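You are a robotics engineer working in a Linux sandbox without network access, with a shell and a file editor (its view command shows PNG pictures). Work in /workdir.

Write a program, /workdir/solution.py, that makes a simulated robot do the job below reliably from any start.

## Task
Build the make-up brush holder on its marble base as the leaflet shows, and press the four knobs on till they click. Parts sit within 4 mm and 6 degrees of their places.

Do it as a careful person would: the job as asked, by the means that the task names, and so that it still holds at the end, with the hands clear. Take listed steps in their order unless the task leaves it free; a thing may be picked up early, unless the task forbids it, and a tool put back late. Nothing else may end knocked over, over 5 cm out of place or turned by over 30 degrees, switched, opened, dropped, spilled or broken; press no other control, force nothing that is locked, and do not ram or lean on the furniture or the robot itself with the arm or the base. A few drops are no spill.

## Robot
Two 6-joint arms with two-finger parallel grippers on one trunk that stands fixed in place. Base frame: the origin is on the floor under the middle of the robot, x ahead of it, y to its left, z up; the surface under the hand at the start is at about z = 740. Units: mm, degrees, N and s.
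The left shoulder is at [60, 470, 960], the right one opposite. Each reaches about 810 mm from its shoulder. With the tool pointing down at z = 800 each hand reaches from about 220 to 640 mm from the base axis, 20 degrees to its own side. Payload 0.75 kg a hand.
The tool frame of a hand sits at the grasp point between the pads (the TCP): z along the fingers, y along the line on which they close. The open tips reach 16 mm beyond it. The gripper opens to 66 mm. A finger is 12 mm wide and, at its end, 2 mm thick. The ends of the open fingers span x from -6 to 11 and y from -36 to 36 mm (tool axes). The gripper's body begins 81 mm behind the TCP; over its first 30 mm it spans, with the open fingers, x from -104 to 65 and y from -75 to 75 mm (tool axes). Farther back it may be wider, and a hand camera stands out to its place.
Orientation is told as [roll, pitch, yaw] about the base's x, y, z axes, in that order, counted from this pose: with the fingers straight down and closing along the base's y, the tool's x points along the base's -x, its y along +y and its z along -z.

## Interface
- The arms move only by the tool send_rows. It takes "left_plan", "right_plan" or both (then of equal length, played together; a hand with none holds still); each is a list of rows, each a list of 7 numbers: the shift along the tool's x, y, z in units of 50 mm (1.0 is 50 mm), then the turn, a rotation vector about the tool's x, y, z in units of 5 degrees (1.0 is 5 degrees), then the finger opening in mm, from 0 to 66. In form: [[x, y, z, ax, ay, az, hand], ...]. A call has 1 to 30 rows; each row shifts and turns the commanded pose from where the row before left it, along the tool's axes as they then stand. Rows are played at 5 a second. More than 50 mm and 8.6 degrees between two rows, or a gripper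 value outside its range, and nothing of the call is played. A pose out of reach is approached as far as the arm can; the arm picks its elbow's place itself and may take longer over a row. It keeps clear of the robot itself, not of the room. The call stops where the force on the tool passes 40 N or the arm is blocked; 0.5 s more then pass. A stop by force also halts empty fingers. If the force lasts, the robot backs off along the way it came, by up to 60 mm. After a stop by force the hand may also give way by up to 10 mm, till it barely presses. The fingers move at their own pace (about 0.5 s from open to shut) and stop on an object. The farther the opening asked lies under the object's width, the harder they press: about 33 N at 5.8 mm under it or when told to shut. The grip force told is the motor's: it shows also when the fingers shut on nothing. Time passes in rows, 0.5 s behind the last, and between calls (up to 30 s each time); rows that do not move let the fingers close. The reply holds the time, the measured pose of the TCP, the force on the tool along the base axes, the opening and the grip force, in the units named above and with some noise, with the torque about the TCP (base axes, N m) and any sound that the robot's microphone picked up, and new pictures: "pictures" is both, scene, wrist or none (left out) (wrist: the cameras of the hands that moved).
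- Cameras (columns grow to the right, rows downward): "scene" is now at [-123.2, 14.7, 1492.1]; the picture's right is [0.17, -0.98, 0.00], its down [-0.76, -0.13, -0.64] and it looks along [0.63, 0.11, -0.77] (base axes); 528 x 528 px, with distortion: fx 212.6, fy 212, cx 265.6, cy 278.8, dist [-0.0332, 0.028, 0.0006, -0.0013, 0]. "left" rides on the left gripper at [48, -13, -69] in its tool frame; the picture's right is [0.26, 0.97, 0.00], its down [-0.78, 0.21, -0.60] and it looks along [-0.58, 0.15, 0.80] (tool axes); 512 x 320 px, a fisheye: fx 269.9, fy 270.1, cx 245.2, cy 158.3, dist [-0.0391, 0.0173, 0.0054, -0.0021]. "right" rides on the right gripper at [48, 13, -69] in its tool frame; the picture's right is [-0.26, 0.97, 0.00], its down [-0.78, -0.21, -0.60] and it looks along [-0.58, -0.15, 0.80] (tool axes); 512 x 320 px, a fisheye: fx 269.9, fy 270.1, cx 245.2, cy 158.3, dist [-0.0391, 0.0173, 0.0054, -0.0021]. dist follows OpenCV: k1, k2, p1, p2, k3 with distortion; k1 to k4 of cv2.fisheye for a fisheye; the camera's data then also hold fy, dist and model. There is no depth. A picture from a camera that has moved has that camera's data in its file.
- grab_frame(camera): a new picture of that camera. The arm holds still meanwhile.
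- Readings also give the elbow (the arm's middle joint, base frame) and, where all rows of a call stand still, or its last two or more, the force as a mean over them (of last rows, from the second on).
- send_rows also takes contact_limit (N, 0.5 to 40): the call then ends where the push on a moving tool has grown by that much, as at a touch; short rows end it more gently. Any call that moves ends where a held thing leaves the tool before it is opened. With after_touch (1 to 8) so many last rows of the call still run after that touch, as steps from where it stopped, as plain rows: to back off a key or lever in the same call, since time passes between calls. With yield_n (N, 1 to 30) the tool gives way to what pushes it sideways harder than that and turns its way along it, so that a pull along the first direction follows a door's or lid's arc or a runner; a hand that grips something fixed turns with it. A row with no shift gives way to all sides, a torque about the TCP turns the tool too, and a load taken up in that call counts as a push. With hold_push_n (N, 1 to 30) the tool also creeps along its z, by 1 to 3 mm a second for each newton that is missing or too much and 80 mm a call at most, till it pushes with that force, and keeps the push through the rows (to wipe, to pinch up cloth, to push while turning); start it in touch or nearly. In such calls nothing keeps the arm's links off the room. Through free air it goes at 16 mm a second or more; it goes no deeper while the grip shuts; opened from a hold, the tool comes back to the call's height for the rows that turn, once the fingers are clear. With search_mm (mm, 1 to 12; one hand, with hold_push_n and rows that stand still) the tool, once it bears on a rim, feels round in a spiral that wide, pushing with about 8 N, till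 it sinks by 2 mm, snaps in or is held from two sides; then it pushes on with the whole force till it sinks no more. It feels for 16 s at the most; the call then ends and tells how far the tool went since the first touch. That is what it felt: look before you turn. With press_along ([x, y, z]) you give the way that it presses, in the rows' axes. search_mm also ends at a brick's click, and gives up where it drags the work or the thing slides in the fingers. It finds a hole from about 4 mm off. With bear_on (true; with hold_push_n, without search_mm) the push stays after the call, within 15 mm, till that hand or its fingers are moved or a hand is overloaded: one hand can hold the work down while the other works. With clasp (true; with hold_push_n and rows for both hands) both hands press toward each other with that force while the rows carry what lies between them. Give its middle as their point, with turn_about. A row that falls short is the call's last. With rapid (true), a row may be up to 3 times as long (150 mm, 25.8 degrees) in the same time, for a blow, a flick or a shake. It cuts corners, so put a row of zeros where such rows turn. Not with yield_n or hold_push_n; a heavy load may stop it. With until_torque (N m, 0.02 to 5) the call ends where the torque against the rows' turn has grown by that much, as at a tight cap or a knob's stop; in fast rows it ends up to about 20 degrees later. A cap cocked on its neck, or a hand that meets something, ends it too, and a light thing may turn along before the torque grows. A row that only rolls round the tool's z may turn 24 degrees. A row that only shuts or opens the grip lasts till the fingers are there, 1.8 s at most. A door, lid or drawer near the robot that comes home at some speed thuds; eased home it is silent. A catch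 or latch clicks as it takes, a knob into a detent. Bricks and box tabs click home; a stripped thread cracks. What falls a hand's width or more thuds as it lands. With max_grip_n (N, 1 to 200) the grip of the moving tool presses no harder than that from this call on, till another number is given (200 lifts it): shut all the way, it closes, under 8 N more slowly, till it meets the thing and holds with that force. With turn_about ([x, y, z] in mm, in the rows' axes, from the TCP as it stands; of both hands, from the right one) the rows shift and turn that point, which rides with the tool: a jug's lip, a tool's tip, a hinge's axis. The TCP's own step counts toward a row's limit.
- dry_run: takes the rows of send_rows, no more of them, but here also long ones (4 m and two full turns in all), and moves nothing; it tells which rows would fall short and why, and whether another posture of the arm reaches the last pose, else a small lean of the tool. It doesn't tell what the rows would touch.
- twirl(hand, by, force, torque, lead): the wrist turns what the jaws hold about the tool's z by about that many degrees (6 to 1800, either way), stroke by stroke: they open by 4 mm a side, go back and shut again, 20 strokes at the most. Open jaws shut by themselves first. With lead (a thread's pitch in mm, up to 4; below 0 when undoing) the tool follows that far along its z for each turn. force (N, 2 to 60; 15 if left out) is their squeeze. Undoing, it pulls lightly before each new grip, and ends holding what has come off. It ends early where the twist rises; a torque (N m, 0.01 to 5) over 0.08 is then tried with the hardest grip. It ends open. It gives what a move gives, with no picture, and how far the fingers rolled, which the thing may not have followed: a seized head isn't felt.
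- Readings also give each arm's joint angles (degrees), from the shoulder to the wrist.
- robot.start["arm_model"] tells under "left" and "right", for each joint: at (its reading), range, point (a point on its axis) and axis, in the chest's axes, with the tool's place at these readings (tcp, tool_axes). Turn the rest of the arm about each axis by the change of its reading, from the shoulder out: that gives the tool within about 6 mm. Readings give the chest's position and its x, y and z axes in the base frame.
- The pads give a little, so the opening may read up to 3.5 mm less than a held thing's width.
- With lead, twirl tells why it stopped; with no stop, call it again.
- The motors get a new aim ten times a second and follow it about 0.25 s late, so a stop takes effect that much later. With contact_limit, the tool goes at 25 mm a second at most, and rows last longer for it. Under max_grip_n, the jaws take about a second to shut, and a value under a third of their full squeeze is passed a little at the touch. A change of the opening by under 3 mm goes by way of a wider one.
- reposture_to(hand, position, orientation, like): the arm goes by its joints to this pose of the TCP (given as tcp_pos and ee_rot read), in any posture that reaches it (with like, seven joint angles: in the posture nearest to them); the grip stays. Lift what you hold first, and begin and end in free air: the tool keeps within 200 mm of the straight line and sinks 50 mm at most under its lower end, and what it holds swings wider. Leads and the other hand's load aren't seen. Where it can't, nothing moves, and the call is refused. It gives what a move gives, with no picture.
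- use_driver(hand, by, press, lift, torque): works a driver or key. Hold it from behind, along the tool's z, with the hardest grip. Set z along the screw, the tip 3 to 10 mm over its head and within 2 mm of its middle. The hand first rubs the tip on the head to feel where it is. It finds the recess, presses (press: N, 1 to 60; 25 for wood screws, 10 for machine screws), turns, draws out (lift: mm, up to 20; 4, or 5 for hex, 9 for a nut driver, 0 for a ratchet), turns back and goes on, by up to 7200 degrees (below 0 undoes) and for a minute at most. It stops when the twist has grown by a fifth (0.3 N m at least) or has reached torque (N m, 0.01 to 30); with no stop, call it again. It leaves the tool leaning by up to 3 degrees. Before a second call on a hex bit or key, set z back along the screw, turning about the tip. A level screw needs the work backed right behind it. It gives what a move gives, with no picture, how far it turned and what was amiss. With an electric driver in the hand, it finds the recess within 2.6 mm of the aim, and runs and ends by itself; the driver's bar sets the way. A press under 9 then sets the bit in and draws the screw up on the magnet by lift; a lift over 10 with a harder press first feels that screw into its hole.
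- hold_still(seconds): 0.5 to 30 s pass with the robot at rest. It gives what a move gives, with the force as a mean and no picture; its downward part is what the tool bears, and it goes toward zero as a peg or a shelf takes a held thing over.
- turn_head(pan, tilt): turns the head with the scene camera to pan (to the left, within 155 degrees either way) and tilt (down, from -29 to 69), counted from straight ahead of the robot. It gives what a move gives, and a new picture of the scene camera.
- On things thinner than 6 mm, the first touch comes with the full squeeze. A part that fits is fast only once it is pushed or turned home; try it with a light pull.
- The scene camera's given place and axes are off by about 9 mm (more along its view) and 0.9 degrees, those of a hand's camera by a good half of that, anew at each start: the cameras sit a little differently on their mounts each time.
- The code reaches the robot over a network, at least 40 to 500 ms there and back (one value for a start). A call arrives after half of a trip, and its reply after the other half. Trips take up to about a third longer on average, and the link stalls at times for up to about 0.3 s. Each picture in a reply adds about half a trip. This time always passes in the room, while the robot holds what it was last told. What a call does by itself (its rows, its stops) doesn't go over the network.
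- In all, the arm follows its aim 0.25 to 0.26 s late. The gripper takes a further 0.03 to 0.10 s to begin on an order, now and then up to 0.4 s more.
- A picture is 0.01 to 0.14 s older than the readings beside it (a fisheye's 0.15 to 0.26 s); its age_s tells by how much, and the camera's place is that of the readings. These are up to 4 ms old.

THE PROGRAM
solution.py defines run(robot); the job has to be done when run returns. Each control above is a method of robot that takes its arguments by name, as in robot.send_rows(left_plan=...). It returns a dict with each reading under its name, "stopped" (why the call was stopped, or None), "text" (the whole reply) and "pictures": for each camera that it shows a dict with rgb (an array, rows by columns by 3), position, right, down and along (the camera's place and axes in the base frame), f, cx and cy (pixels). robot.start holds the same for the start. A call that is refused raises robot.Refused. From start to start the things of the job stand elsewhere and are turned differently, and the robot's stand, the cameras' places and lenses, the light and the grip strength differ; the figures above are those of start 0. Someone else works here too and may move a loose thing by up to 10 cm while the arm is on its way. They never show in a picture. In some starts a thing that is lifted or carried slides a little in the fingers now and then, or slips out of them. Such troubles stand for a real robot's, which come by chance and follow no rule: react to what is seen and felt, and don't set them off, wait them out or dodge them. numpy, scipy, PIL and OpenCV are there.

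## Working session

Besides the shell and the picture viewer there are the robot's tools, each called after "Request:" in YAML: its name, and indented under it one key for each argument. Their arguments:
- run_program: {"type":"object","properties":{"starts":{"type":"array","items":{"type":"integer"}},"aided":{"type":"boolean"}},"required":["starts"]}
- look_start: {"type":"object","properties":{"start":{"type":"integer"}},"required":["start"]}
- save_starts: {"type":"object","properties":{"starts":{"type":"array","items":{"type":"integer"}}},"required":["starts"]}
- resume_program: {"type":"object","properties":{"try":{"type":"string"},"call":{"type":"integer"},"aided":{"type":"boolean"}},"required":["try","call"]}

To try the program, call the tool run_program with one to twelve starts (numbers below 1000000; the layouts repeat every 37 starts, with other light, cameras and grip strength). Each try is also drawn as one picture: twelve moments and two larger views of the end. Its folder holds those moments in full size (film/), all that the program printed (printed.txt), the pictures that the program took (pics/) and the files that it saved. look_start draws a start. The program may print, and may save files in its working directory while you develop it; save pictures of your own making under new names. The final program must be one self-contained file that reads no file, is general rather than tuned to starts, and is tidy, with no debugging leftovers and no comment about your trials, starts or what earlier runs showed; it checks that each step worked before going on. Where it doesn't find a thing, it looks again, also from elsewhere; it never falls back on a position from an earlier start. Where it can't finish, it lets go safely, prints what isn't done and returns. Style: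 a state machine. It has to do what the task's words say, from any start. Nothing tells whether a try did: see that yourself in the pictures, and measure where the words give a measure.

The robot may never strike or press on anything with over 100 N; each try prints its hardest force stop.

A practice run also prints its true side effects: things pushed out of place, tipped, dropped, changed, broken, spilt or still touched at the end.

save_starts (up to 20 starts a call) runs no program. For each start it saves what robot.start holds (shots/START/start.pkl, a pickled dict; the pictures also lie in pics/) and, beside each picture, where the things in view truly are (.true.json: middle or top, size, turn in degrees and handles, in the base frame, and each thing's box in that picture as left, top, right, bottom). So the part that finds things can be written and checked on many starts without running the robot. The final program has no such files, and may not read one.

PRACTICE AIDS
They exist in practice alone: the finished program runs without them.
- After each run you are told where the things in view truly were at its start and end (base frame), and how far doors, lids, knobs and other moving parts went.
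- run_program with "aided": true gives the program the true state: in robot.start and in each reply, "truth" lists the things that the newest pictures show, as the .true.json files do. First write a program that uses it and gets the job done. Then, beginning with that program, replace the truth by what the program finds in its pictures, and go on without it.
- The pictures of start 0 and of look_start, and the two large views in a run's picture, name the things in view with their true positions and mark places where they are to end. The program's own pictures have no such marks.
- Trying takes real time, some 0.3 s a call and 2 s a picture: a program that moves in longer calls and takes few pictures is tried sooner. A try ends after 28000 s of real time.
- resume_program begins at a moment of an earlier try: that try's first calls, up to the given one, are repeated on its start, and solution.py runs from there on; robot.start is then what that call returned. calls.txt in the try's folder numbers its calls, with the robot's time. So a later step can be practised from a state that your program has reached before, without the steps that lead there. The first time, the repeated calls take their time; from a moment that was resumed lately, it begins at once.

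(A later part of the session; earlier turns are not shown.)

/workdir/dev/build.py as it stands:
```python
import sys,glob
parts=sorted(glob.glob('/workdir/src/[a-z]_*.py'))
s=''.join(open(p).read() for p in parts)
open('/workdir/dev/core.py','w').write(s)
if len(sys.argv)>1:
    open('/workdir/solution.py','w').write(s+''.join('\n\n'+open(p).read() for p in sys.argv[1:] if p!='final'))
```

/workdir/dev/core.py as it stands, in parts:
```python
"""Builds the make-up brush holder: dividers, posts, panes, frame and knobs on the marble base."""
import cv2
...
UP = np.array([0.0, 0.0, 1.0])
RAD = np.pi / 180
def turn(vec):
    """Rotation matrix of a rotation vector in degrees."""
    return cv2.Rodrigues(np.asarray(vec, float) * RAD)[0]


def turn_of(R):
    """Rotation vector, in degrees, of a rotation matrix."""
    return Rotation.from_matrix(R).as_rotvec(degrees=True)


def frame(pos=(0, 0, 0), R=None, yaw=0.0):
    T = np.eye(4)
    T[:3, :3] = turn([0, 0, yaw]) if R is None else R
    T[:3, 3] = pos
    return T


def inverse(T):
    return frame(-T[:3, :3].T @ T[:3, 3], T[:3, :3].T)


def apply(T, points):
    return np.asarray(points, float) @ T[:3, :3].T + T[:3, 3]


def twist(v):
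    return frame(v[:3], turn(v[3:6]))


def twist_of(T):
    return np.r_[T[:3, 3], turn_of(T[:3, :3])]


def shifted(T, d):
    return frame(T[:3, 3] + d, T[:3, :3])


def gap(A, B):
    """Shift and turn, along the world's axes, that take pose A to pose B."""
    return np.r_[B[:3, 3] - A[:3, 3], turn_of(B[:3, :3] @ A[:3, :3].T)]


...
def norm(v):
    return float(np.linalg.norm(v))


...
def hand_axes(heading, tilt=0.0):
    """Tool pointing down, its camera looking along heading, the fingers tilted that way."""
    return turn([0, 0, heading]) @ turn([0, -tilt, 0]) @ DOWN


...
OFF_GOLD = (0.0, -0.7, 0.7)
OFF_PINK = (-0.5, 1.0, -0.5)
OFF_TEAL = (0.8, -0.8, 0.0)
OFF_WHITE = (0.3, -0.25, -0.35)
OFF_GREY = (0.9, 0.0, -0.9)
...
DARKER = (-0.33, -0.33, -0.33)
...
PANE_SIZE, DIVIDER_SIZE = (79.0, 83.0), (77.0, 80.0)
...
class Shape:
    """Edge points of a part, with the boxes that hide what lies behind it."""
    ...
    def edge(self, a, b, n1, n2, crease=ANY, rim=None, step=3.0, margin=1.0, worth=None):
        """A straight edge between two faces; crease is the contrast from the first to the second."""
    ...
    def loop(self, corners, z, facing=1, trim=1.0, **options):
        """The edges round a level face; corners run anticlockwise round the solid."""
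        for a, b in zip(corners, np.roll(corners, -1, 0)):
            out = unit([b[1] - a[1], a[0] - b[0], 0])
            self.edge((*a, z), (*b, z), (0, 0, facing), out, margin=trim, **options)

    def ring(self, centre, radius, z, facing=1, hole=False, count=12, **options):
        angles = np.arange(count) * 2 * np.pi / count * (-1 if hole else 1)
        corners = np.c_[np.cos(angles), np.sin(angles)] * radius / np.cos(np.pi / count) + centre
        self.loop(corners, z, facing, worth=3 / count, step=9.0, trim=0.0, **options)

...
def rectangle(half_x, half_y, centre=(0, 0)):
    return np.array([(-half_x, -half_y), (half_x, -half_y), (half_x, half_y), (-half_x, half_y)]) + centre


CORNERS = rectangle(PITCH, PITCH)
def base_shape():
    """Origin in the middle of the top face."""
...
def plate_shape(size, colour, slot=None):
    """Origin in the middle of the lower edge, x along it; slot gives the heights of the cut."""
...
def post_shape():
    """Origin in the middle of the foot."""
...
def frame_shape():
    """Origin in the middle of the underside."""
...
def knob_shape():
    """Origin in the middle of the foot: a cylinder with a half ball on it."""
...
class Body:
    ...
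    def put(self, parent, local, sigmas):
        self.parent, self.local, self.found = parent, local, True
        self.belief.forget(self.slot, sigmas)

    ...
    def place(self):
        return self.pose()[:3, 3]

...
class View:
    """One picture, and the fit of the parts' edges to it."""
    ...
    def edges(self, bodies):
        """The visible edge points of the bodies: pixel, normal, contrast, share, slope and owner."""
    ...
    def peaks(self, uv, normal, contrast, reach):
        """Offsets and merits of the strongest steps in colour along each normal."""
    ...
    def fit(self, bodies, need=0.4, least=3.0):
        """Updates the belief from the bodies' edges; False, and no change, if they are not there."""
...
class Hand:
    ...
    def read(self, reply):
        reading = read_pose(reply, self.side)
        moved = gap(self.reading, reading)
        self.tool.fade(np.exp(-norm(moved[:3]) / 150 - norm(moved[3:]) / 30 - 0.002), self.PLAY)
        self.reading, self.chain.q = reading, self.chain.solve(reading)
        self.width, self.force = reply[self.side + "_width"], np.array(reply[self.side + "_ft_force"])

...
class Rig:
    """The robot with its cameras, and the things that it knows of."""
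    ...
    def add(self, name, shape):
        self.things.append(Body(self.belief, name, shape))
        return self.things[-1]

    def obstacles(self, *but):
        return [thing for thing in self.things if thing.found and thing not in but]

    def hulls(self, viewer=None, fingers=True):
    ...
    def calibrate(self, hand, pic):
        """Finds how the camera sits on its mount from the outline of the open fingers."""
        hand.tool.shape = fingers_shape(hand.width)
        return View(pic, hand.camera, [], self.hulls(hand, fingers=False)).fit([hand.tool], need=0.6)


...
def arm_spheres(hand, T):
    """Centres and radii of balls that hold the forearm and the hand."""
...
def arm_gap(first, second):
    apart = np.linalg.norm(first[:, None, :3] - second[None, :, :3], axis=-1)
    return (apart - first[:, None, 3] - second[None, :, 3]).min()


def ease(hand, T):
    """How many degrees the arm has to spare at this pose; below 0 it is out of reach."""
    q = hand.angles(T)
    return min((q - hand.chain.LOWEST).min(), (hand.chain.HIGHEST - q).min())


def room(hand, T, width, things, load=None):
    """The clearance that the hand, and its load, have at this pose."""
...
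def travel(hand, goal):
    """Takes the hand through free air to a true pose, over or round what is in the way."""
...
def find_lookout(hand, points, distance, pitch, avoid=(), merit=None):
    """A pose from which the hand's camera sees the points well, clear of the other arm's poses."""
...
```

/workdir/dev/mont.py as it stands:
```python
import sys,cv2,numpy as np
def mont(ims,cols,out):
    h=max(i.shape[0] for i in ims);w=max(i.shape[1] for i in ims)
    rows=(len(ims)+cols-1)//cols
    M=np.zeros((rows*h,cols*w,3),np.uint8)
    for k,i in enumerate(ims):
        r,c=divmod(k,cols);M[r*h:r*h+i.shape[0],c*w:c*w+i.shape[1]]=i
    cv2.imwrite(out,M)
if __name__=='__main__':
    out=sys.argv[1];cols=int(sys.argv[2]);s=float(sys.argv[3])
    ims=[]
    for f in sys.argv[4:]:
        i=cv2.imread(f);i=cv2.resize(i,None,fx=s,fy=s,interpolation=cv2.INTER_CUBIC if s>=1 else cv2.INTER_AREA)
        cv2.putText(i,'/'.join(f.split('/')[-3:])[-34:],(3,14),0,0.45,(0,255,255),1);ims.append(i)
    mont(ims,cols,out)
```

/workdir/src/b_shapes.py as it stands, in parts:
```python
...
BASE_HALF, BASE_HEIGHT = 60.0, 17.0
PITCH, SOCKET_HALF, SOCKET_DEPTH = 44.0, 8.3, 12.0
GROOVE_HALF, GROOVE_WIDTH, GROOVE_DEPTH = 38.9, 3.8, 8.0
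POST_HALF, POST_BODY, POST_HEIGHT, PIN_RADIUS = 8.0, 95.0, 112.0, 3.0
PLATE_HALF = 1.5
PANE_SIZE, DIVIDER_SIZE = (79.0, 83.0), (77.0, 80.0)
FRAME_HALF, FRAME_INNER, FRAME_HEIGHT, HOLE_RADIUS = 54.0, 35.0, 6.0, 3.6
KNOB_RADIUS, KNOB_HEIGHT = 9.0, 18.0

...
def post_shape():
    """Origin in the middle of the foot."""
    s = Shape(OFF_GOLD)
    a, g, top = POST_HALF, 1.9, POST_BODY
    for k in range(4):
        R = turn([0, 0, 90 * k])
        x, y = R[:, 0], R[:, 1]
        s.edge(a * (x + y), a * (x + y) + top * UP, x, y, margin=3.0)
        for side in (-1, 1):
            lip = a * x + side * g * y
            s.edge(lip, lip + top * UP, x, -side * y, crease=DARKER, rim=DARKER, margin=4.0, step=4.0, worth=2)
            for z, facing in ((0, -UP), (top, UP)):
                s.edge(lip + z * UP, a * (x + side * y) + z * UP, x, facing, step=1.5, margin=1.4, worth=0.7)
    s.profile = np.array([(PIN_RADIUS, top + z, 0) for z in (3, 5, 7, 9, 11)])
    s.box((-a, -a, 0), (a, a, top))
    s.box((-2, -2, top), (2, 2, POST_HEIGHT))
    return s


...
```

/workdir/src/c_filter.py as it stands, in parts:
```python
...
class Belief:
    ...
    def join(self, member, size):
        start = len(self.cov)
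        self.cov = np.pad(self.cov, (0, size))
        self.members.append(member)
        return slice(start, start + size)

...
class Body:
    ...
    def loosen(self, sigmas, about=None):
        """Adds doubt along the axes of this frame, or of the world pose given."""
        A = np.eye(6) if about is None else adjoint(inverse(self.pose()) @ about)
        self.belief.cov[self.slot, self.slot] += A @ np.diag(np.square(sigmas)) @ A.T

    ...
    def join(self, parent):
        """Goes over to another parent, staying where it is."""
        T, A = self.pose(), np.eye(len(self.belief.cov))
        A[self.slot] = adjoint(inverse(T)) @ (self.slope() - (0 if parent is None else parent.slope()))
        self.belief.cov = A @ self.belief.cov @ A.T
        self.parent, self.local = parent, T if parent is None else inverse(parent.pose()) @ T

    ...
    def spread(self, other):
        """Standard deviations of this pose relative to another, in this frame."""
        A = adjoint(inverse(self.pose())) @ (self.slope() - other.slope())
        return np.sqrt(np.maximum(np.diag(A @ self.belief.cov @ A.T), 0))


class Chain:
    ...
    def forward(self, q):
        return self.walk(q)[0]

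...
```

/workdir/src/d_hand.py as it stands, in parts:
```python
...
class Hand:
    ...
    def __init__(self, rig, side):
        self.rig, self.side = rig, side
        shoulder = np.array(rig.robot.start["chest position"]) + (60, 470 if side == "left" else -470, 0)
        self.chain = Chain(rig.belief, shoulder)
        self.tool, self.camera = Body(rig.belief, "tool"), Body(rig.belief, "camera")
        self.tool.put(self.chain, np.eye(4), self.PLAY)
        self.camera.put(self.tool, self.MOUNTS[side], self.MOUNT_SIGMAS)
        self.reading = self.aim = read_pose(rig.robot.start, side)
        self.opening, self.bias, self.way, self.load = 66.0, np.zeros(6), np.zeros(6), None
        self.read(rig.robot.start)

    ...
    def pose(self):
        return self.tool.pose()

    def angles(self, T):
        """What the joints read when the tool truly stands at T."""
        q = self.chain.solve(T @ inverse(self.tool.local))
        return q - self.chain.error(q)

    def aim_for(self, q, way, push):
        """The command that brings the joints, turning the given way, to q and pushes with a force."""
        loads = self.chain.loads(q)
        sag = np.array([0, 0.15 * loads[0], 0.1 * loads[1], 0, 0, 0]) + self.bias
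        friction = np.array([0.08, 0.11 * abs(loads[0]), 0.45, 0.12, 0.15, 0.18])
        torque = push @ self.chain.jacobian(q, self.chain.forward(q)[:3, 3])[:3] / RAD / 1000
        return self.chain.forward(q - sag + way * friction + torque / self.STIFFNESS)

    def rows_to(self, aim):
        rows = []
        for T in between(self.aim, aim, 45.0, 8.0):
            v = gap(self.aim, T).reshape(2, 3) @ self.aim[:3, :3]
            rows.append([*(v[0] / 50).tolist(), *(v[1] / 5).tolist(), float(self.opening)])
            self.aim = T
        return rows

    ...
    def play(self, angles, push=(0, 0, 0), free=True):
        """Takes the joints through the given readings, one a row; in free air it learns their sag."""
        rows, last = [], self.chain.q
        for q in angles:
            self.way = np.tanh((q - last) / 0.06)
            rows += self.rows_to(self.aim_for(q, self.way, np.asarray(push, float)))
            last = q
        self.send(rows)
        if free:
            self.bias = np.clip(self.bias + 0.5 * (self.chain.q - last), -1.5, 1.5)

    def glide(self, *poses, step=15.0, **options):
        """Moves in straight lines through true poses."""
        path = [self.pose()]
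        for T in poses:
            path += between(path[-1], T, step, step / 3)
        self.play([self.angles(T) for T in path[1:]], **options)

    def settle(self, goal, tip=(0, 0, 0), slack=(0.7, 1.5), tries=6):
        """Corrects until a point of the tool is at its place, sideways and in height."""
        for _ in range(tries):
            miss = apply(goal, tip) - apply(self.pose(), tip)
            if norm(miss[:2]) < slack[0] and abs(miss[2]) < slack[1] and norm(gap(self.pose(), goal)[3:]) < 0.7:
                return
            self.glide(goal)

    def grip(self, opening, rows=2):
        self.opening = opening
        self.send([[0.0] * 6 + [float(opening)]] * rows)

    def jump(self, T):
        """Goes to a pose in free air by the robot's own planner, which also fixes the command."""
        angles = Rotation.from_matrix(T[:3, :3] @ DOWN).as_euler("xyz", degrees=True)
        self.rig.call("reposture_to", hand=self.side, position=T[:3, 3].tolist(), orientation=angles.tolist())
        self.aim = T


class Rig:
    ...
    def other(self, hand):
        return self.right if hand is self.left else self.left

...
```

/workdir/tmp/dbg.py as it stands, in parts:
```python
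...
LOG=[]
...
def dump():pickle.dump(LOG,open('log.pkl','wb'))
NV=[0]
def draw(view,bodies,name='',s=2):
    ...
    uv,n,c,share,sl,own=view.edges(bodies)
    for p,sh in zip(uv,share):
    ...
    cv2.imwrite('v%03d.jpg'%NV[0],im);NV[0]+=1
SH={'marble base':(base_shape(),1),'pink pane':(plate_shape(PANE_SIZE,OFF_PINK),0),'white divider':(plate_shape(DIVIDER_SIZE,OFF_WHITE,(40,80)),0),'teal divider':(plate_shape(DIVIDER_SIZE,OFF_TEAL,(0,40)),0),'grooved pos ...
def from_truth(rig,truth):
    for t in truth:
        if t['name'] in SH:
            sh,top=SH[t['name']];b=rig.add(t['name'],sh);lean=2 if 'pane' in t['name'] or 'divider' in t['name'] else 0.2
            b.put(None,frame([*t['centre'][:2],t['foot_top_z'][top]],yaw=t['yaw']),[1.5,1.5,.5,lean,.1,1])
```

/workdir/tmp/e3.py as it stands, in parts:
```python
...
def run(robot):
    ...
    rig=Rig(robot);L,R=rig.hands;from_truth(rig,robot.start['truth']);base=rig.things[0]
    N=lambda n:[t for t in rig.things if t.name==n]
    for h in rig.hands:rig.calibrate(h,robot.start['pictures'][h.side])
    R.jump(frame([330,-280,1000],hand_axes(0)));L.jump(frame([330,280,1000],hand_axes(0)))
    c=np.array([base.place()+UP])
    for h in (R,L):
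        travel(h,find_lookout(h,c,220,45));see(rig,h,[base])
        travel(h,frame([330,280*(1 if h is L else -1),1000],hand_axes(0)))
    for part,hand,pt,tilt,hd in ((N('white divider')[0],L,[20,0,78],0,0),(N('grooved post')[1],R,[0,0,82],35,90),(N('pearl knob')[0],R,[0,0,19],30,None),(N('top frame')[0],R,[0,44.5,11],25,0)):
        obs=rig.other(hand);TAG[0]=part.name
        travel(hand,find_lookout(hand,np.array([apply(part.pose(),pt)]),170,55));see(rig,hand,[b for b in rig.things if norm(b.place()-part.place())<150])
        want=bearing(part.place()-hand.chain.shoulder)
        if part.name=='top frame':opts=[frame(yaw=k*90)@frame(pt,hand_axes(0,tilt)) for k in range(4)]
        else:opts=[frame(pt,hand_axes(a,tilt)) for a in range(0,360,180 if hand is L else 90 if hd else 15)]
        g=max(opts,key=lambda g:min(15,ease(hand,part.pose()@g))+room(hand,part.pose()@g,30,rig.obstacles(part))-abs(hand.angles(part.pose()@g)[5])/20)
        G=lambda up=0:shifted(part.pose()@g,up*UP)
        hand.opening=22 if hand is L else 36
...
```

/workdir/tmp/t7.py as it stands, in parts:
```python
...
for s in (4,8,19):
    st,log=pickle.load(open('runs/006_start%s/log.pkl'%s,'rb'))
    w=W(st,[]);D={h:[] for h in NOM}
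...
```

View /workdir/tmp/a.png

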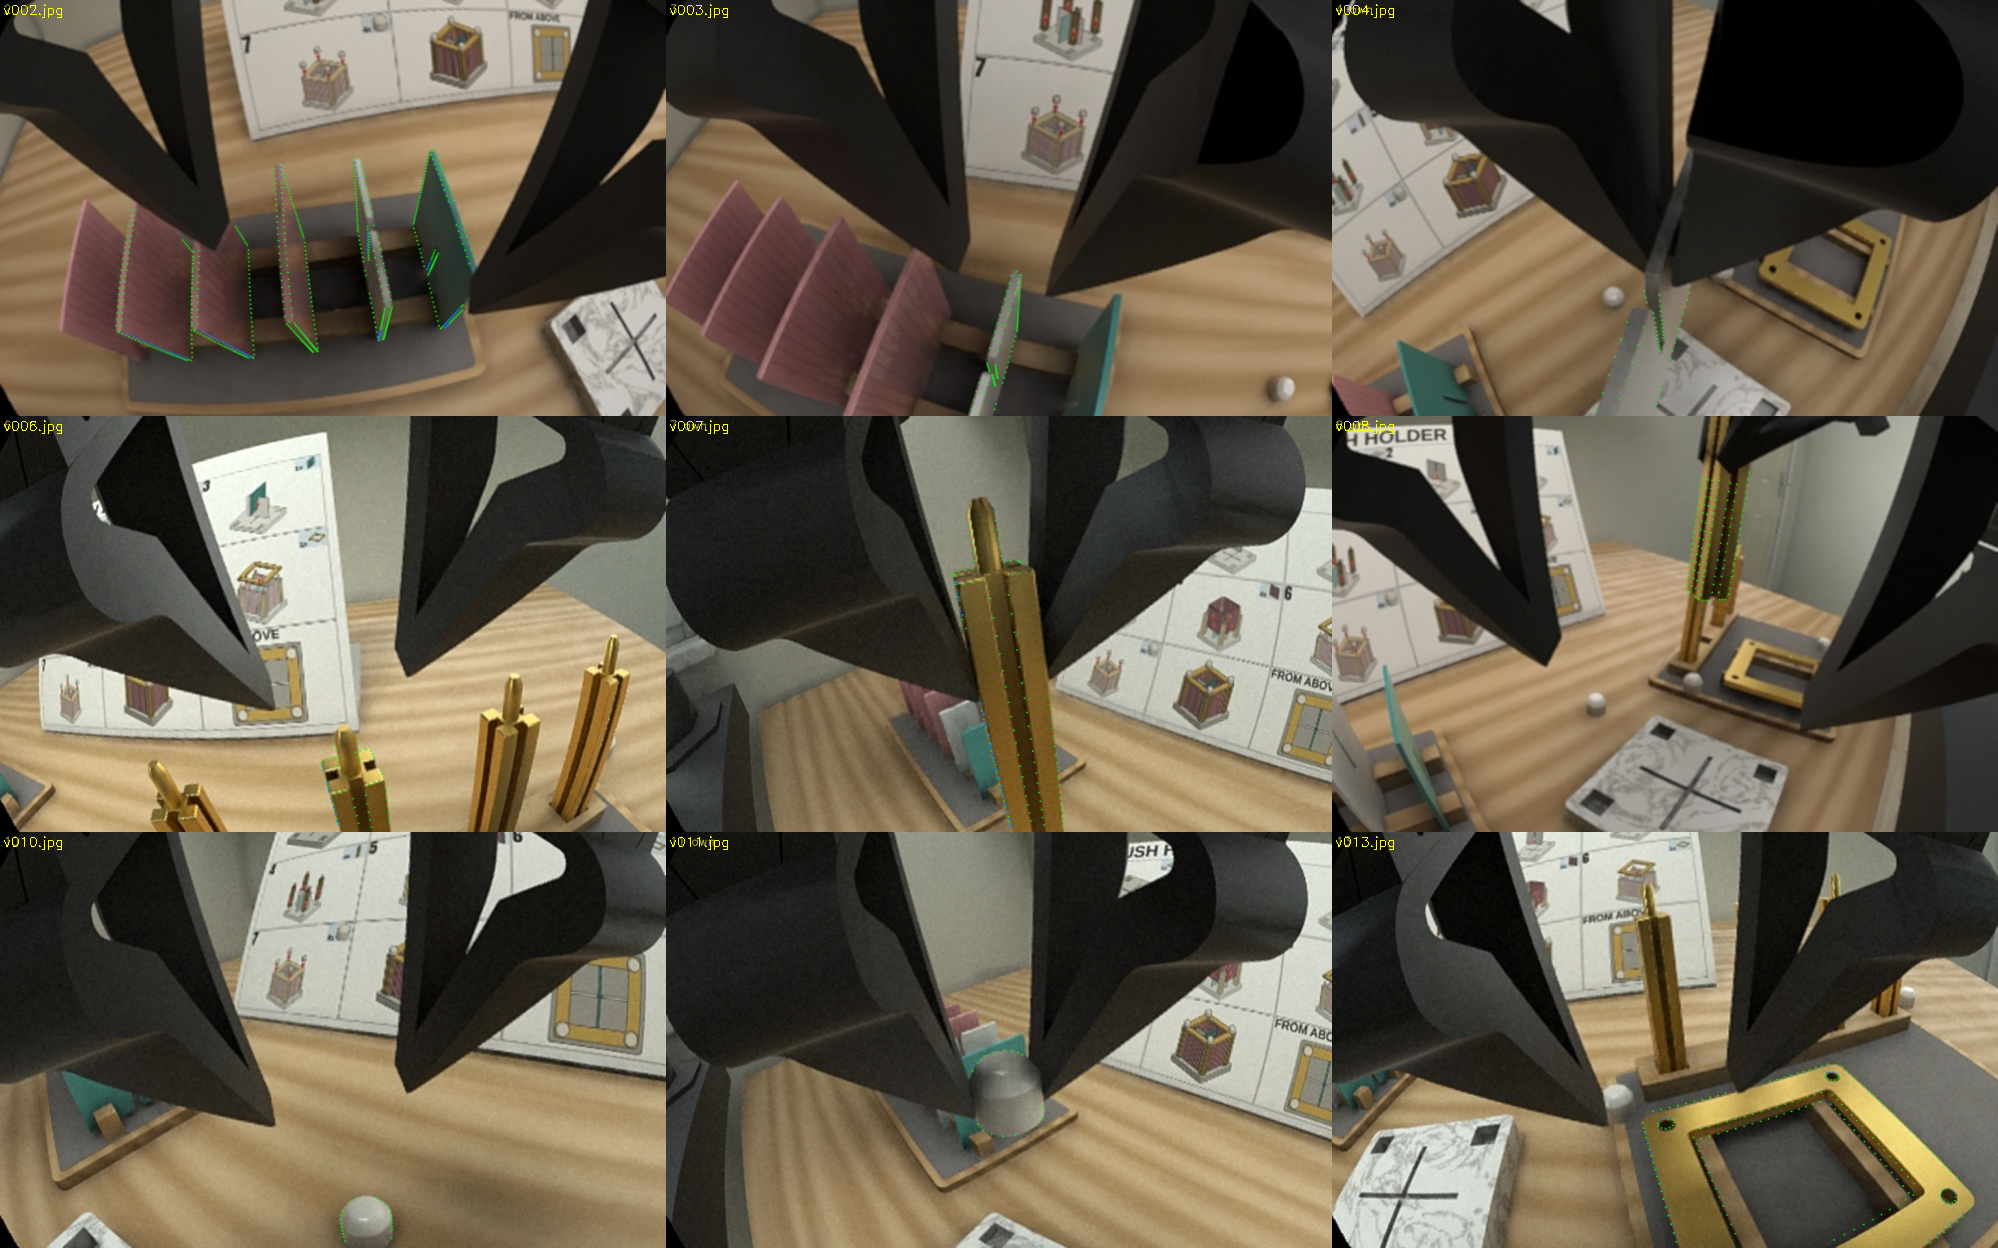

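```bash
cd /workdir && python - <<'E'
import cv2,sys;sys.path[:0]=['dev']
from mont import mont
def crop(f,x,y,w,h,s):
    i=cv2.imread('runs/010_start19/pics/'+f)[::-1,::-1];return cv2.resize(i[y:y+h,x:x+w],None,fx=s,fy=s,interpolation=cv2.INTER_CUBIC)
mont([crop('052_right.png',200,55,100,100,6),crop('054_left.png',245,70,100,100,6),crop('072_right.png',200,145,100,100,6),crop('043_right.png',345,185,100,100,6),crop('054_left.png',370,240,100,80,6),crop('101_right.png',230,160,280,160,2.14)],3,'tmp/a.png')
E
```

```text
(no output)
```

View /workdir/tmp/a.png

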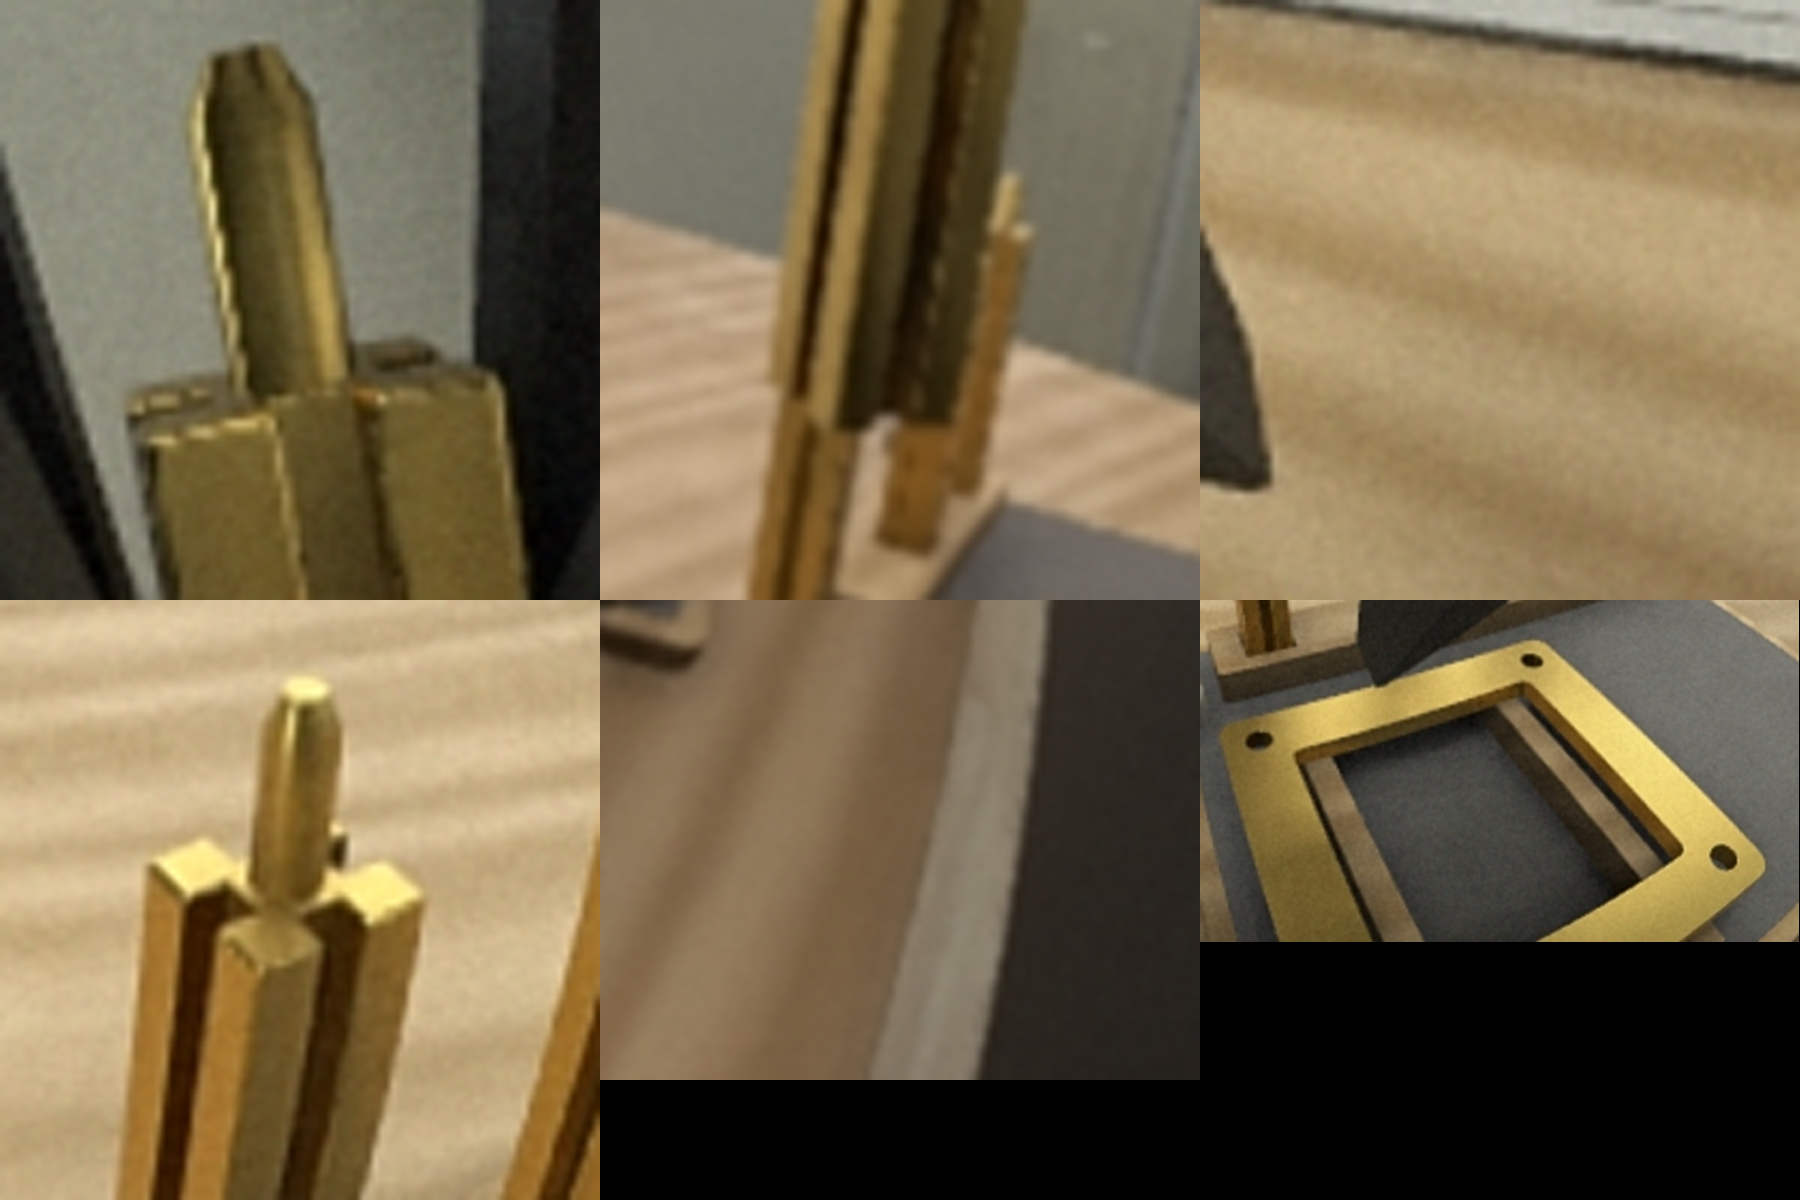

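```bash
cd /workdir && cat > dev/tw.py <<'E'
import sys,pickle,time,types;sys.path[:0]=['dev']
import core
from core import *
from mont import mont
np.set_printoptions(precision=2,suppress=True,linewidth=170)
def overlay(view,bodies,s=2):
    im=cv2.resize(view.pic['rgb'][...,::-1].copy(),None,fx=s,fy=s,interpolation=cv2.INTER_CUBIC)
    uv,n,c,share,sl,own=view.edges(bodies)
    for p,sh in zip(uv,share):
        cv2.circle(im,tuple(int(v) for v in ((p+.5)*s-.5)*16),12,(0,255,0) if sh>0.04 else (255,128,0),-1,cv2.LINE_AA,4)
    return im[::-1,::-1].copy() if view.pic['model']=='fisheye' else im
def alltruth(st,log):
    T=[]
    for r in [st]+[l[-1] for l in log]:
        for t in r.get('truth') or []:
            if not any(t['name']==u['name'] and norm(np.array(t['centre'])-u['centre'])<10 for u in T):T.append(t)
    return T
def offline(st):
    rig=Rig(types.SimpleNamespace(start=st))
    for h in rig.hands:rig.calibrate(h,st['pictures'][h.side])
    return rig
def shapes():return {'marble base':(base_shape(),1),'pink pane':(plate_shape(PANE_SIZE,OFF_PINK),0),'white divider':(plate_shape(DIVIDER_SIZE,OFF_WHITE,(40,80)),0),'teal divider':(plate_shape(DIVIDER_SIZE,OFF_TEAL,(0,40)),0),'grooved post':(post_shape(),0),'top frame':(frame_shape(),0),'pearl knob':(knob_shape(),0)}
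def from_truth(rig,truth,sig=.5):
    SH=shapes()
    for t in truth:
        if t['name'] in SH:
            sh,top=SH[t['name']];b=rig.add(t['name'],sh);lean=2 if 'pane' in t['name'] or 'divider' in t['name'] else 0.1
            b.put(None,frame([*t['centre'][:2],t['foot_top_z'][top]],yaw=t['yaw']),[sig+lean*.3,sig+lean*.7,.4,lean,.1,.5]);b.truth=t
def view_of(rig,r,side):
    for h in rig.hands:h.read(r)
    h=rig.left if side=='left' else rig.right
    return View(r['pictures'][side],h.camera,rig.obstacles(),rig.hulls(h))
E
python dev/build.py; cat > tmp/t9.py <<'E'
import sys;sys.path[:0]=['dev']
from tw import *
def probe(kind,p):
    s=Shape(OFF_GOLD);x=kind.split('.')[1]
    R4=[turn([0,0,90*k]) for k in range(4)]
    if kind.startswith('post'):
        for R in R4:
            X,Y=R[:,0],R[:,1]
            if x=='half':s.edge(p*(X+Y)+15*UP,p*(X+Y)+90*UP,X,Y)
            if x=='groove':
                for d in (-1,1):s.edge(8*X+d*p*Y+15*UP,8*X+d*p*Y+90*UP,X,-d*Y,crease=DARKER,rim=DARKER)
            if x=='top':
                for d in (-1,1):s.edge(8*X+d*2.5*Y+p*UP,8*X+d*8*Y+p*UP,X,UP,step=1.5,margin=1.4)
        if x=='pin':s.profile=np.array([(p,z,0) for z in np.arange(99,108)])
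        if x=='tip':s.ring((0,0),1.5,p)
    if kind.startswith('frame'):
        if x=='outer':s.loop(rectangle(p,p),6,trim=6.);s.loop(rectangle(p,p),0,-1,trim=6.)
        if x=='inner':s.loop(rectangle(p,p)[::-1],6,trim=6.)
        if x=='hole':[s.ring(c,p,6,hole=True,crease=DARKER,rim=DARKER) for c in CORNERS]
        if x=='pitch':[s.ring(c,3.2,6,hole=True,crease=DARKER,rim=DARKER) for c in rectangle(p,p)]
    if kind.startswith('base'):
        if x=='outer':s.loop(rectangle(p,p),0,trim=6.,crease=DARKER,rim=OFF_GREY)
        if x=='socket':[s.loop(rectangle(p,p,c)[::-1],0,crease=DARKER,rim=DARKER) for c in CORNERS]
        if x=='pitch':[s.loop(rectangle(8.3,8.3,c)[::-1],0,crease=DARKER,rim=DARKER) for c in rectangle(p,p)]
    if kind.startswith('knob'):
        s.colour=OFF_WHITE
        if x=='r':s.profile=np.array([(p,z,0) for z in np.arange(2,9)])
        if x=='top':s.profile=np.array([(9*np.cos(a*RAD),p-9+9*np.sin(a*RAD),a) for a in range(30,90,4)])
    if kind.startswith('pane'):
        s.colour=OFF_PINK
        for y in (-1,1):
            if x=='top':s.edge((-35,y*1.5,p),(35,y*1.5,p),(0,y,0),UP)
            if x=='half':[s.edge((d*p,y*1.5,20),(d*p,y*1.5,78),(0,y,0),(d,0,0)) for d in (-1,1)]
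    return s
K={'post.half':('grooved post',8),'post.groove':('grooved post',2),'post.top':('grooved post',96),'post.pin':('grooved post',2.7),'post.tip':('grooved post',112),'frame.outer':('top frame',54),'frame.inner':('top frame',35.5),'frame.hole':('top frame',3.2),'frame.pitch':('top frame',44),'base.outer':('marble base',60),'base.socket':('marble base',8.3),'base.pitch':('marble base',44),'knob.r':('pearl knob',9),'knob.top':('pearl knob',18),'pane.top':('pink pane',83),'pane.half':('pink pane',39.5)}
ds=np.arange(-1.5,1.51,.25);P={k:[probe(k,K[k][1]+d) for d in ds] for k in K};tot={k:np.zeros(len(ds)) for k in K}
for s in (4,8,19):
    st,log=pickle.load(open('runs/006_start%s/log.pkl'%s,'rb'));rig=offline(st);from_truth(rig,alltruth(st,log))
    for ps in range(2):
        for tag,h,cmd,r in log:
            if tag!='cal':continue
            v=view_of(rig,r,h);ok=v.fit(rig.things,need=.2)
            if not(ps and ok):continue
            for k,(name,p0) in K.items():
                near=[b for b in rig.things if b.name==name and norm(b.place()-v.camera.place())<290]
                if not near:continue
                bs=[types.SimpleNamespace(pose=b.pose,slope=b.slope,shape=None) for b in near];v.bodies=[b for b in rig.things if b not in near]
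                for i,sh in enumerate(P[k]):
                    for b in bs:b.shape=sh
                    try:uv,n,c,share,_,_=v.edges(bs)
                    except Exception:continue
                    if len(uv):
                        o,m=v.peaks(uv,n,c,3);tot[k][i]+=(m*np.exp(-.5*(o/.6)**2)).max(1).mean()
for k in K:
    t=tot[k];i=int(np.clip(t.argmax(),1,len(t)-2));print(k,'%.2f'%(K[k][1]+ds[i]+.125*(t[i-1]-t[i+1])/(t[i-1]-2*t[i]+t[i+1])),(t/t.max()*9).round().astype(int))
E
time python tmp/t9.py
```

```text
post.half 7.75 [3 3 3 5 7 9 8 5 3 2 1 1 1]
post.groove 2.05 [3 3 4 6 7 8 9 9 8 7 5 5 4]
post.top 95.06 [7 8 9 9 8 7 6 5 5 4 4 3 3]
post.pin 2.89 [3 3 3 3 4 6 8 9 7 4 2 2 1]
post.tip 111.57 [5 6 7 8 9 9 7 6 4 3 3 2 2]
frame.outer 54.01 [2 2 3 5 7 8 9 8 7 4 3 2 1]
frame.inner 36.89 [2 3 3 3 2 2 3 3 5 6 8 9 9]
frame.hole 3.40 [1 2 2 4 5 7 9 9 8 6 4 2 1]
frame.pitch 43.99 [3 4 5 6 7 9 9 9 7 5 4 3 3]
base.outer 60.05 [1 2 3 5 7 8 9 9 7 5 4 2 1]
base.socket 8.17 [2 3 5 6 8 9 9 8 6 4 3 2 1]
base.pitch 44.02 [1 2 3 5 7 8 9 9 7 5 4 2 1]
knob.r 8.72 [3 3 5 7 8 9 8 6 4 2 1 1 0]
knob.top 17.57 [5 7 8 9 9 9 8 7 6 5 3 2 1]
pane.top 82.99 [4 5 6 7 8 9 9 9 8 7 6 5 4]
pane.half 39.36 [4 4 5 7 8 9 9 8 6 5 4 3 3]
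real	1m7.187s
user	1m45.603s
sys	0m1.852s
```

```bash
cd /workdir && python - <<'E'
s=open('src/b_shapes.py').read()
s=s.replace('FRAME_HALF, FRAME_INNER, FRAME_HEIGHT, HOLE_RADIUS = 54.0, 35.0, 6.0, 3.6','FRAME_HALF, FRAME_INNER, FRAME_HEIGHT, HOLE_RADIUS = 54.0, 37.0, 6.0, 3.4')
s=s.replace('KNOB_RADIUS, KNOB_HEIGHT = 9.0, 18.0','KNOB_RADIUS, KNOB_HEIGHT = 8.8, 17.7')
s=s.replace('= 8.0, 95.0, 112.0, 3.0','= 7.85, 95.0, 112.0, 2.9').replace('44.0, 8.3, 12.0','44.0, 8.2, 12.0').replace('a, g, top = POST_HALF, 1.9, POST_BODY','a, g, top = POST_HALF, 2.0, POST_BODY')
s=s.replace('''(3, 5, 7, 9, 11)])''','''(2, 4, 6, 8, 10, 12)])
    s.ring((0, 0), 1.6, POST_HEIGHT - 0.3, count=6)''')
open('src/b_shapes.py','w').write(s)
s=open('src/d_hand.py').read()
s=s.replace('''        rows, last = [], self.chain.q
        for q in angles:
            self.way = np.tanh((q - last) / 0.06)
            rows += self.rows_to(self.aim_for(q, self.way, np.asarray(push, float)))
            last = q
''','''        rows, last = [], self.chain.q
        for q, force in zip(angles, np.broadcast_to(push, (len(angles), 3))):
            rows += self.rows_to(self.aim_for(q, q - last, force))
            last = q
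''').replace('''    def aim_for(self, q, way, push):
        """The command that brings the joints, turning the given way, to q and pushes with a force."""''','''    def aim_for(self, q, step, push):
        """The command that brings the joints, by the given step, to q and pushes there with a force."""''').replace('''        return self.chain.forward(q - sag + way * friction + torque / self.STIFFNESS)''','''        strain = torque / self.STIFFNESS
        return self.chain.forward(q - sag + np.tanh((step + strain) / 0.08) * friction + strain)''').replace('self.bias, self.way, self.load = 66.0, np.zeros(6), np.zeros(6), None','self.bias, self.load = 66.0, np.zeros(6), None').replace('self.bias + 0.5 *','self.bias + 0.35 *')
open('src/d_hand.py','w').write(s)
s=open('tmp/dbg.py').read()
s+='''
import sys,types,io
_m=types.ModuleType(__name__)
class _P(pickle.Pickler):
    def persistent_id(self,o):
        if o is ROBOT[0]:return 'robot'
        if isinstance(o,type) and o.__module__==__name__:return 'c:'+o.__name__
class _U(pickle.Unpickler):
    def persistent_load(self,i):return ROBOT[0] if i=='robot' else globals()[i[2:]]
ROBOT=[None];CALL0=[0]
def checkpoint(obj,name):
    n=CALL0[0]+len(LOG)
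    _P(open('ck_%04d.pkl'%n,'wb')).dump((obj,n,NV[0]));print('== checkpoint',name,'call',n)
def restore(path):
    obj,CALL0[0],NV[0]=_U(open(path,'rb')).load();return obj
def see(rig,hand,*groups,name=''):
    v=rig.look(hand);o=[]
    for g in groups:
        v.surprise=-1;ok=v.fit(g,need=0.25);o.append('%s %s %.1f '%(g[0].name[:7],'ok' if ok else 'FAIL',v.surprise)+' '.join('%.2f/%d'%v.support[b] for b in g))
    draw(v,sum(groups,[]),name);print('  see',NV[0]-1,hand.side[0],*o)
    return v
'''
open('tmp/dbg.py','w').write(s)
E
cat > tmp/e4.py <<'E'
def rest(h):return frame([300,300*(1 if h.side=='left' else -1),1000],hand_axes(0))
def grasps(kind):
    if kind in('white','teal','pane'):
        h=80 if kind!='pane' else 83;d=20 if kind!='pane' else 14
        return [(frame([s*d,0,h+1],hand_axes(a,t)),t) for s in(-1,1) for a in(0,180) for t in(0,12,24)]
    if kind=='post':return [(frame([0,0,z],hand_axes(a,t))@frame([-3,0,-7]),t+(82-z)*-.1) for a in range(0,360,90) for t in(0,15,25,32,39,46) for z in (70,82)]
    if kind=='frame':return [(frame(yaw=k)@frame([0,45.5*s,-4],hand_axes(0,t))@frame([-5,0,-16]),t) for k in (0,180) for s in(-1,1) for t in(0,15,25,32,39,46)]
    if kind=='knob':return [(frame([0,0,3.5],hand_axes(a,t))@frame([-3,0,-15]),t) for a in range(0,360,20) for t in(0,15,25,32,39)]
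OPEN=dict(white=22,teal=22,pane=22,post=32,frame=32,knob=32)
def plan(rig,hand,part,kind,seats,depth):
    base=rig.things[0];best=(-1e9,);things=rig.obstacles(part)
    for g,t in grasps(kind):
        G=part.pose()@g;e=min(ease(hand,G),ease(hand,shifted(G,100*UP))+5)
        if e<0:continue
        r=min(room(hand,X,OPEN[kind],things) for X in (G,G@frame([0,0,-50])))
        for S in seats:
            X=base.pose()@S@g;e2=min(e,ease(hand,X),ease(hand,shifted(X,(depth+15)*UP))+3)
            if e2<0 or min(r,6)+min(e2,18)*.6-t*.15<best[0]:continue
            r2=room(hand,X,OPEN[kind]-10,things)
            sc=min(r,r2,6)+min(e2,18)*.6-t*.15-abs(hand.angles(X)[5])/60
            if sc>best[0]:best=(sc,g,S,(t,e2,r,r2))
    print('plan',kind,np.array(best[3]));return best[1],best[2]
def pick(rig,hand,part,kind,g):
    G=lambda back=0:part.pose()@g@frame([0,0,-back])
    hand.opening=OPEN[kind]+14;travel(hand,G(60));part.loosen([.7,.7,.3,.5,.5,.5]);see(rig,hand,[part]);hand.opening=OPEN[kind]
    hand.glide(G(26));see(rig,hand,[part]);hand.settle(G(26),slack=(1.5,2));hand.glide(G(),step=7);hand.settle(G(),slack=(1,1.5));miss=gap(G(),hand.pose())
    hand.grip(0,5);print('picked',kind,hand.width,miss)
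    L=inverse(hand.pose())@part.pose();d=twist_of(L@g);d[[1,3,5]]=0
    if kind=='knob':d[3:]=0
    part.put(hand.tool,twist(d)@inverse(g),np.zeros(6));part.loosen([.8,.25,.8,.6,1.5,.6],about=hand.pose());hand.load=part
    P=hand.pose();hand.glide(shifted(P,16*UP),step=4,free=False);hand.glide(shifted(P,45*UP));b=part.local;see(rig,hand,[part]);print('  inhand',twist_of(inverse(b)@part.local))
def about(p,rv):return frame(p)@frame(R=turn(rv))@frame(-np.array(p,float))
def insert(rig,hand,part,kind,S,depth,mates):
    base=rig.things[0];obs=rig.other(hand)
    seat=lambda:base.pose()@S
    tool=lambda X:seat()@X@inverse(part.local)
    off=lambda p=(0,0,0):np.r_[apply(inverse(seat())@part.pose(),p)-p,turn_of((inverse(seat())@part.pose())[:3,:3])].round(1)
    up=lambda h:frame([0,0,h])
    if arm_gap(arm_spheres(obs,obs.pose()),arm_spheres(hand,tool(up(depth+15))))<30:travel(obs,rest(obs))
    try:travel(hand,tool(up(depth+15)))
    except Trouble:travel(obs,rest(obs));travel(hand,tool(up(depth+15)))
    pts=apply(seat(),dict(post=[[0,0,depth+1],[0,0,depth+20]],knob=[[0,0,8],[0,0,25]],frame=[[44,44,10],[-44,44,10],[-44,-44,10],[44,-44,10]]).get(kind,[[-37,0,depth+2],[37,0,depth+2]]))
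    travel(obs,find_lookout(obs,pts,170,35,[tool(up(0))]))
    def look():
        base.loosen([.3,.3,0,0,0,.3]);part.loosen([.3,.1,.3,.2,.5,.2],about=hand.pose())
        for m in mates:m.loosen([.1,.1,0,.5,.5,.2])
        see(rig,obs,[base],[part],*([mates] if mates else []));see(rig,hand,[base],[part],*([mates] if mates else []));print('  off',off(),part.spread(base))
    look()
    return locals()
def leave(rig,hand,part,kind,w):
    hand.grip(w,4);part.join(rig.things[0]);hand.load=None;part.loosen([.5,.5,.5,1.5,1.5,1.5])
    hand.glide(hand.pose()@frame([0,0,-45]),step=6,free=False)
    see(rig,rig.other(hand),[rig.things[0]],[part]);print('left at',twist_of(part.local))
def run(robot):
  ROBOT[0]=robot
  try:
    rig=Rig(robot);L,R=rig.hands;from_truth(rig,robot.start['truth']);base=rig.things[0]
    N=lambda n:[t for t in rig.things if t.name==n]
    for h in rig.hands:rig.calibrate(h,robot.start['pictures'][h.side]);h.jump(rest(h))
    for h in (R,L):
        travel(h,find_lookout(h,np.array([base.place()+UP]),220,45));see(rig,h,[base]);travel(h,rest(h))
    part=N('white divider')[0];g,S=plan(rig,L,part,'white',[frame([0,0,-8],yaw=k) for k in range(0,360,90)],8)
    pick(rig,L,part,'white',g);checkpoint((rig,g,S),'white held')
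    v=insert(rig,L,part,'white',S,8,[]);tool,off,look,up,seat=[v[k] for k in('tool','off','look','up','seat')]
    p=np.array([-37,0,0.]);ax=lambda v:seat()[:3,:3]@np.array(v,float)
    for trial in range(4):
        E=lambda h,y=0:frame([2,y,8+h])@about(p,[0,-4,0])
        L.glide(tool(E(3,trial*.5)));L.settle(tool(E(3,trial*.5)),tip=apply(part.local,p));print('hover',off(p))
        L.glide(tool(E(-3,trial*.5)),step=1.5,free=False);print('down',off(p),L.force)
        for y in (-1,1,-2,2):
            if off(p)[2]<6.5:break
            L.glide(tool(E(-3,y)),step=1,free=False,push=ax([0,y*.7,0]));print('sweep',y,off(p),L.force)
        for h in (4,0,-3,-6):
            L.glide(tool(up(h)),step=1.5,free=False);print('level',h,off(),L.force)
        look()
        if trial<3:L.glide(tool(up(14)),step=3,free=False)
    leave(rig,L,part,'white',16);checkpoint((rig,g,S),'white placed')
    part=N('grooved post')[0];travel(L,rest(L));travel(R,rest(R))
    c=max(CORNERS,key=lambda c:norm(apply(base.pose(),[*c,0])-R.chain.shoulder))
    g,S=plan(rig,R,part,'post',[frame([*c,-12],yaw=k) for k in range(0,360,90)],12)
    pick(rig,R,part,'post',g);checkpoint((rig,g,S),'post held')
    v=insert(rig,R,part,'post',S,12,[]);tool,off,look,up,seat=[v[k] for k in('tool','off','look','up','seat')]
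    for trial,(sx,sy) in enumerate(((1,1),(1,-1),(-1,1),(-1,-1))):
        p=np.array([8.*sx,8*sy,0]);E=lambda h,i,t=4.5:frame([-sx*i,-sy*i,12+h])@about(p,[-sy*t,sx*t,0])
        R.glide(tool(E(3,1.5)));R.settle(tool(E(3,1.5)),tip=apply(part.local,p));print('hover',off(p))
        R.glide(tool(E(-3,1.5)),step=1.5,free=False);print('down',off(p),R.force)
        for f in (0,1,2):
            R.glide(tool(E(-4,-1)),step=1,free=False,push=ax([sx*f,sy*f,0]));print('side',f,off(p),R.force)
            if off(p)[2]<9.3:break
        for h in (6,0,-3,-6):
            R.glide(tool(up(h)),step=1.5,free=False);print('level',h,off(),R.force)
        look()
        if trial<3:R.glide(tool(up(18)),step=3,free=False);look()
    leave(rig,R,part,'post',28)
  finally:dump()
E
python dev/build.py tmp/dbg.py tmp/e4.py; python -c "import solution"
```

```text
(no output)
```

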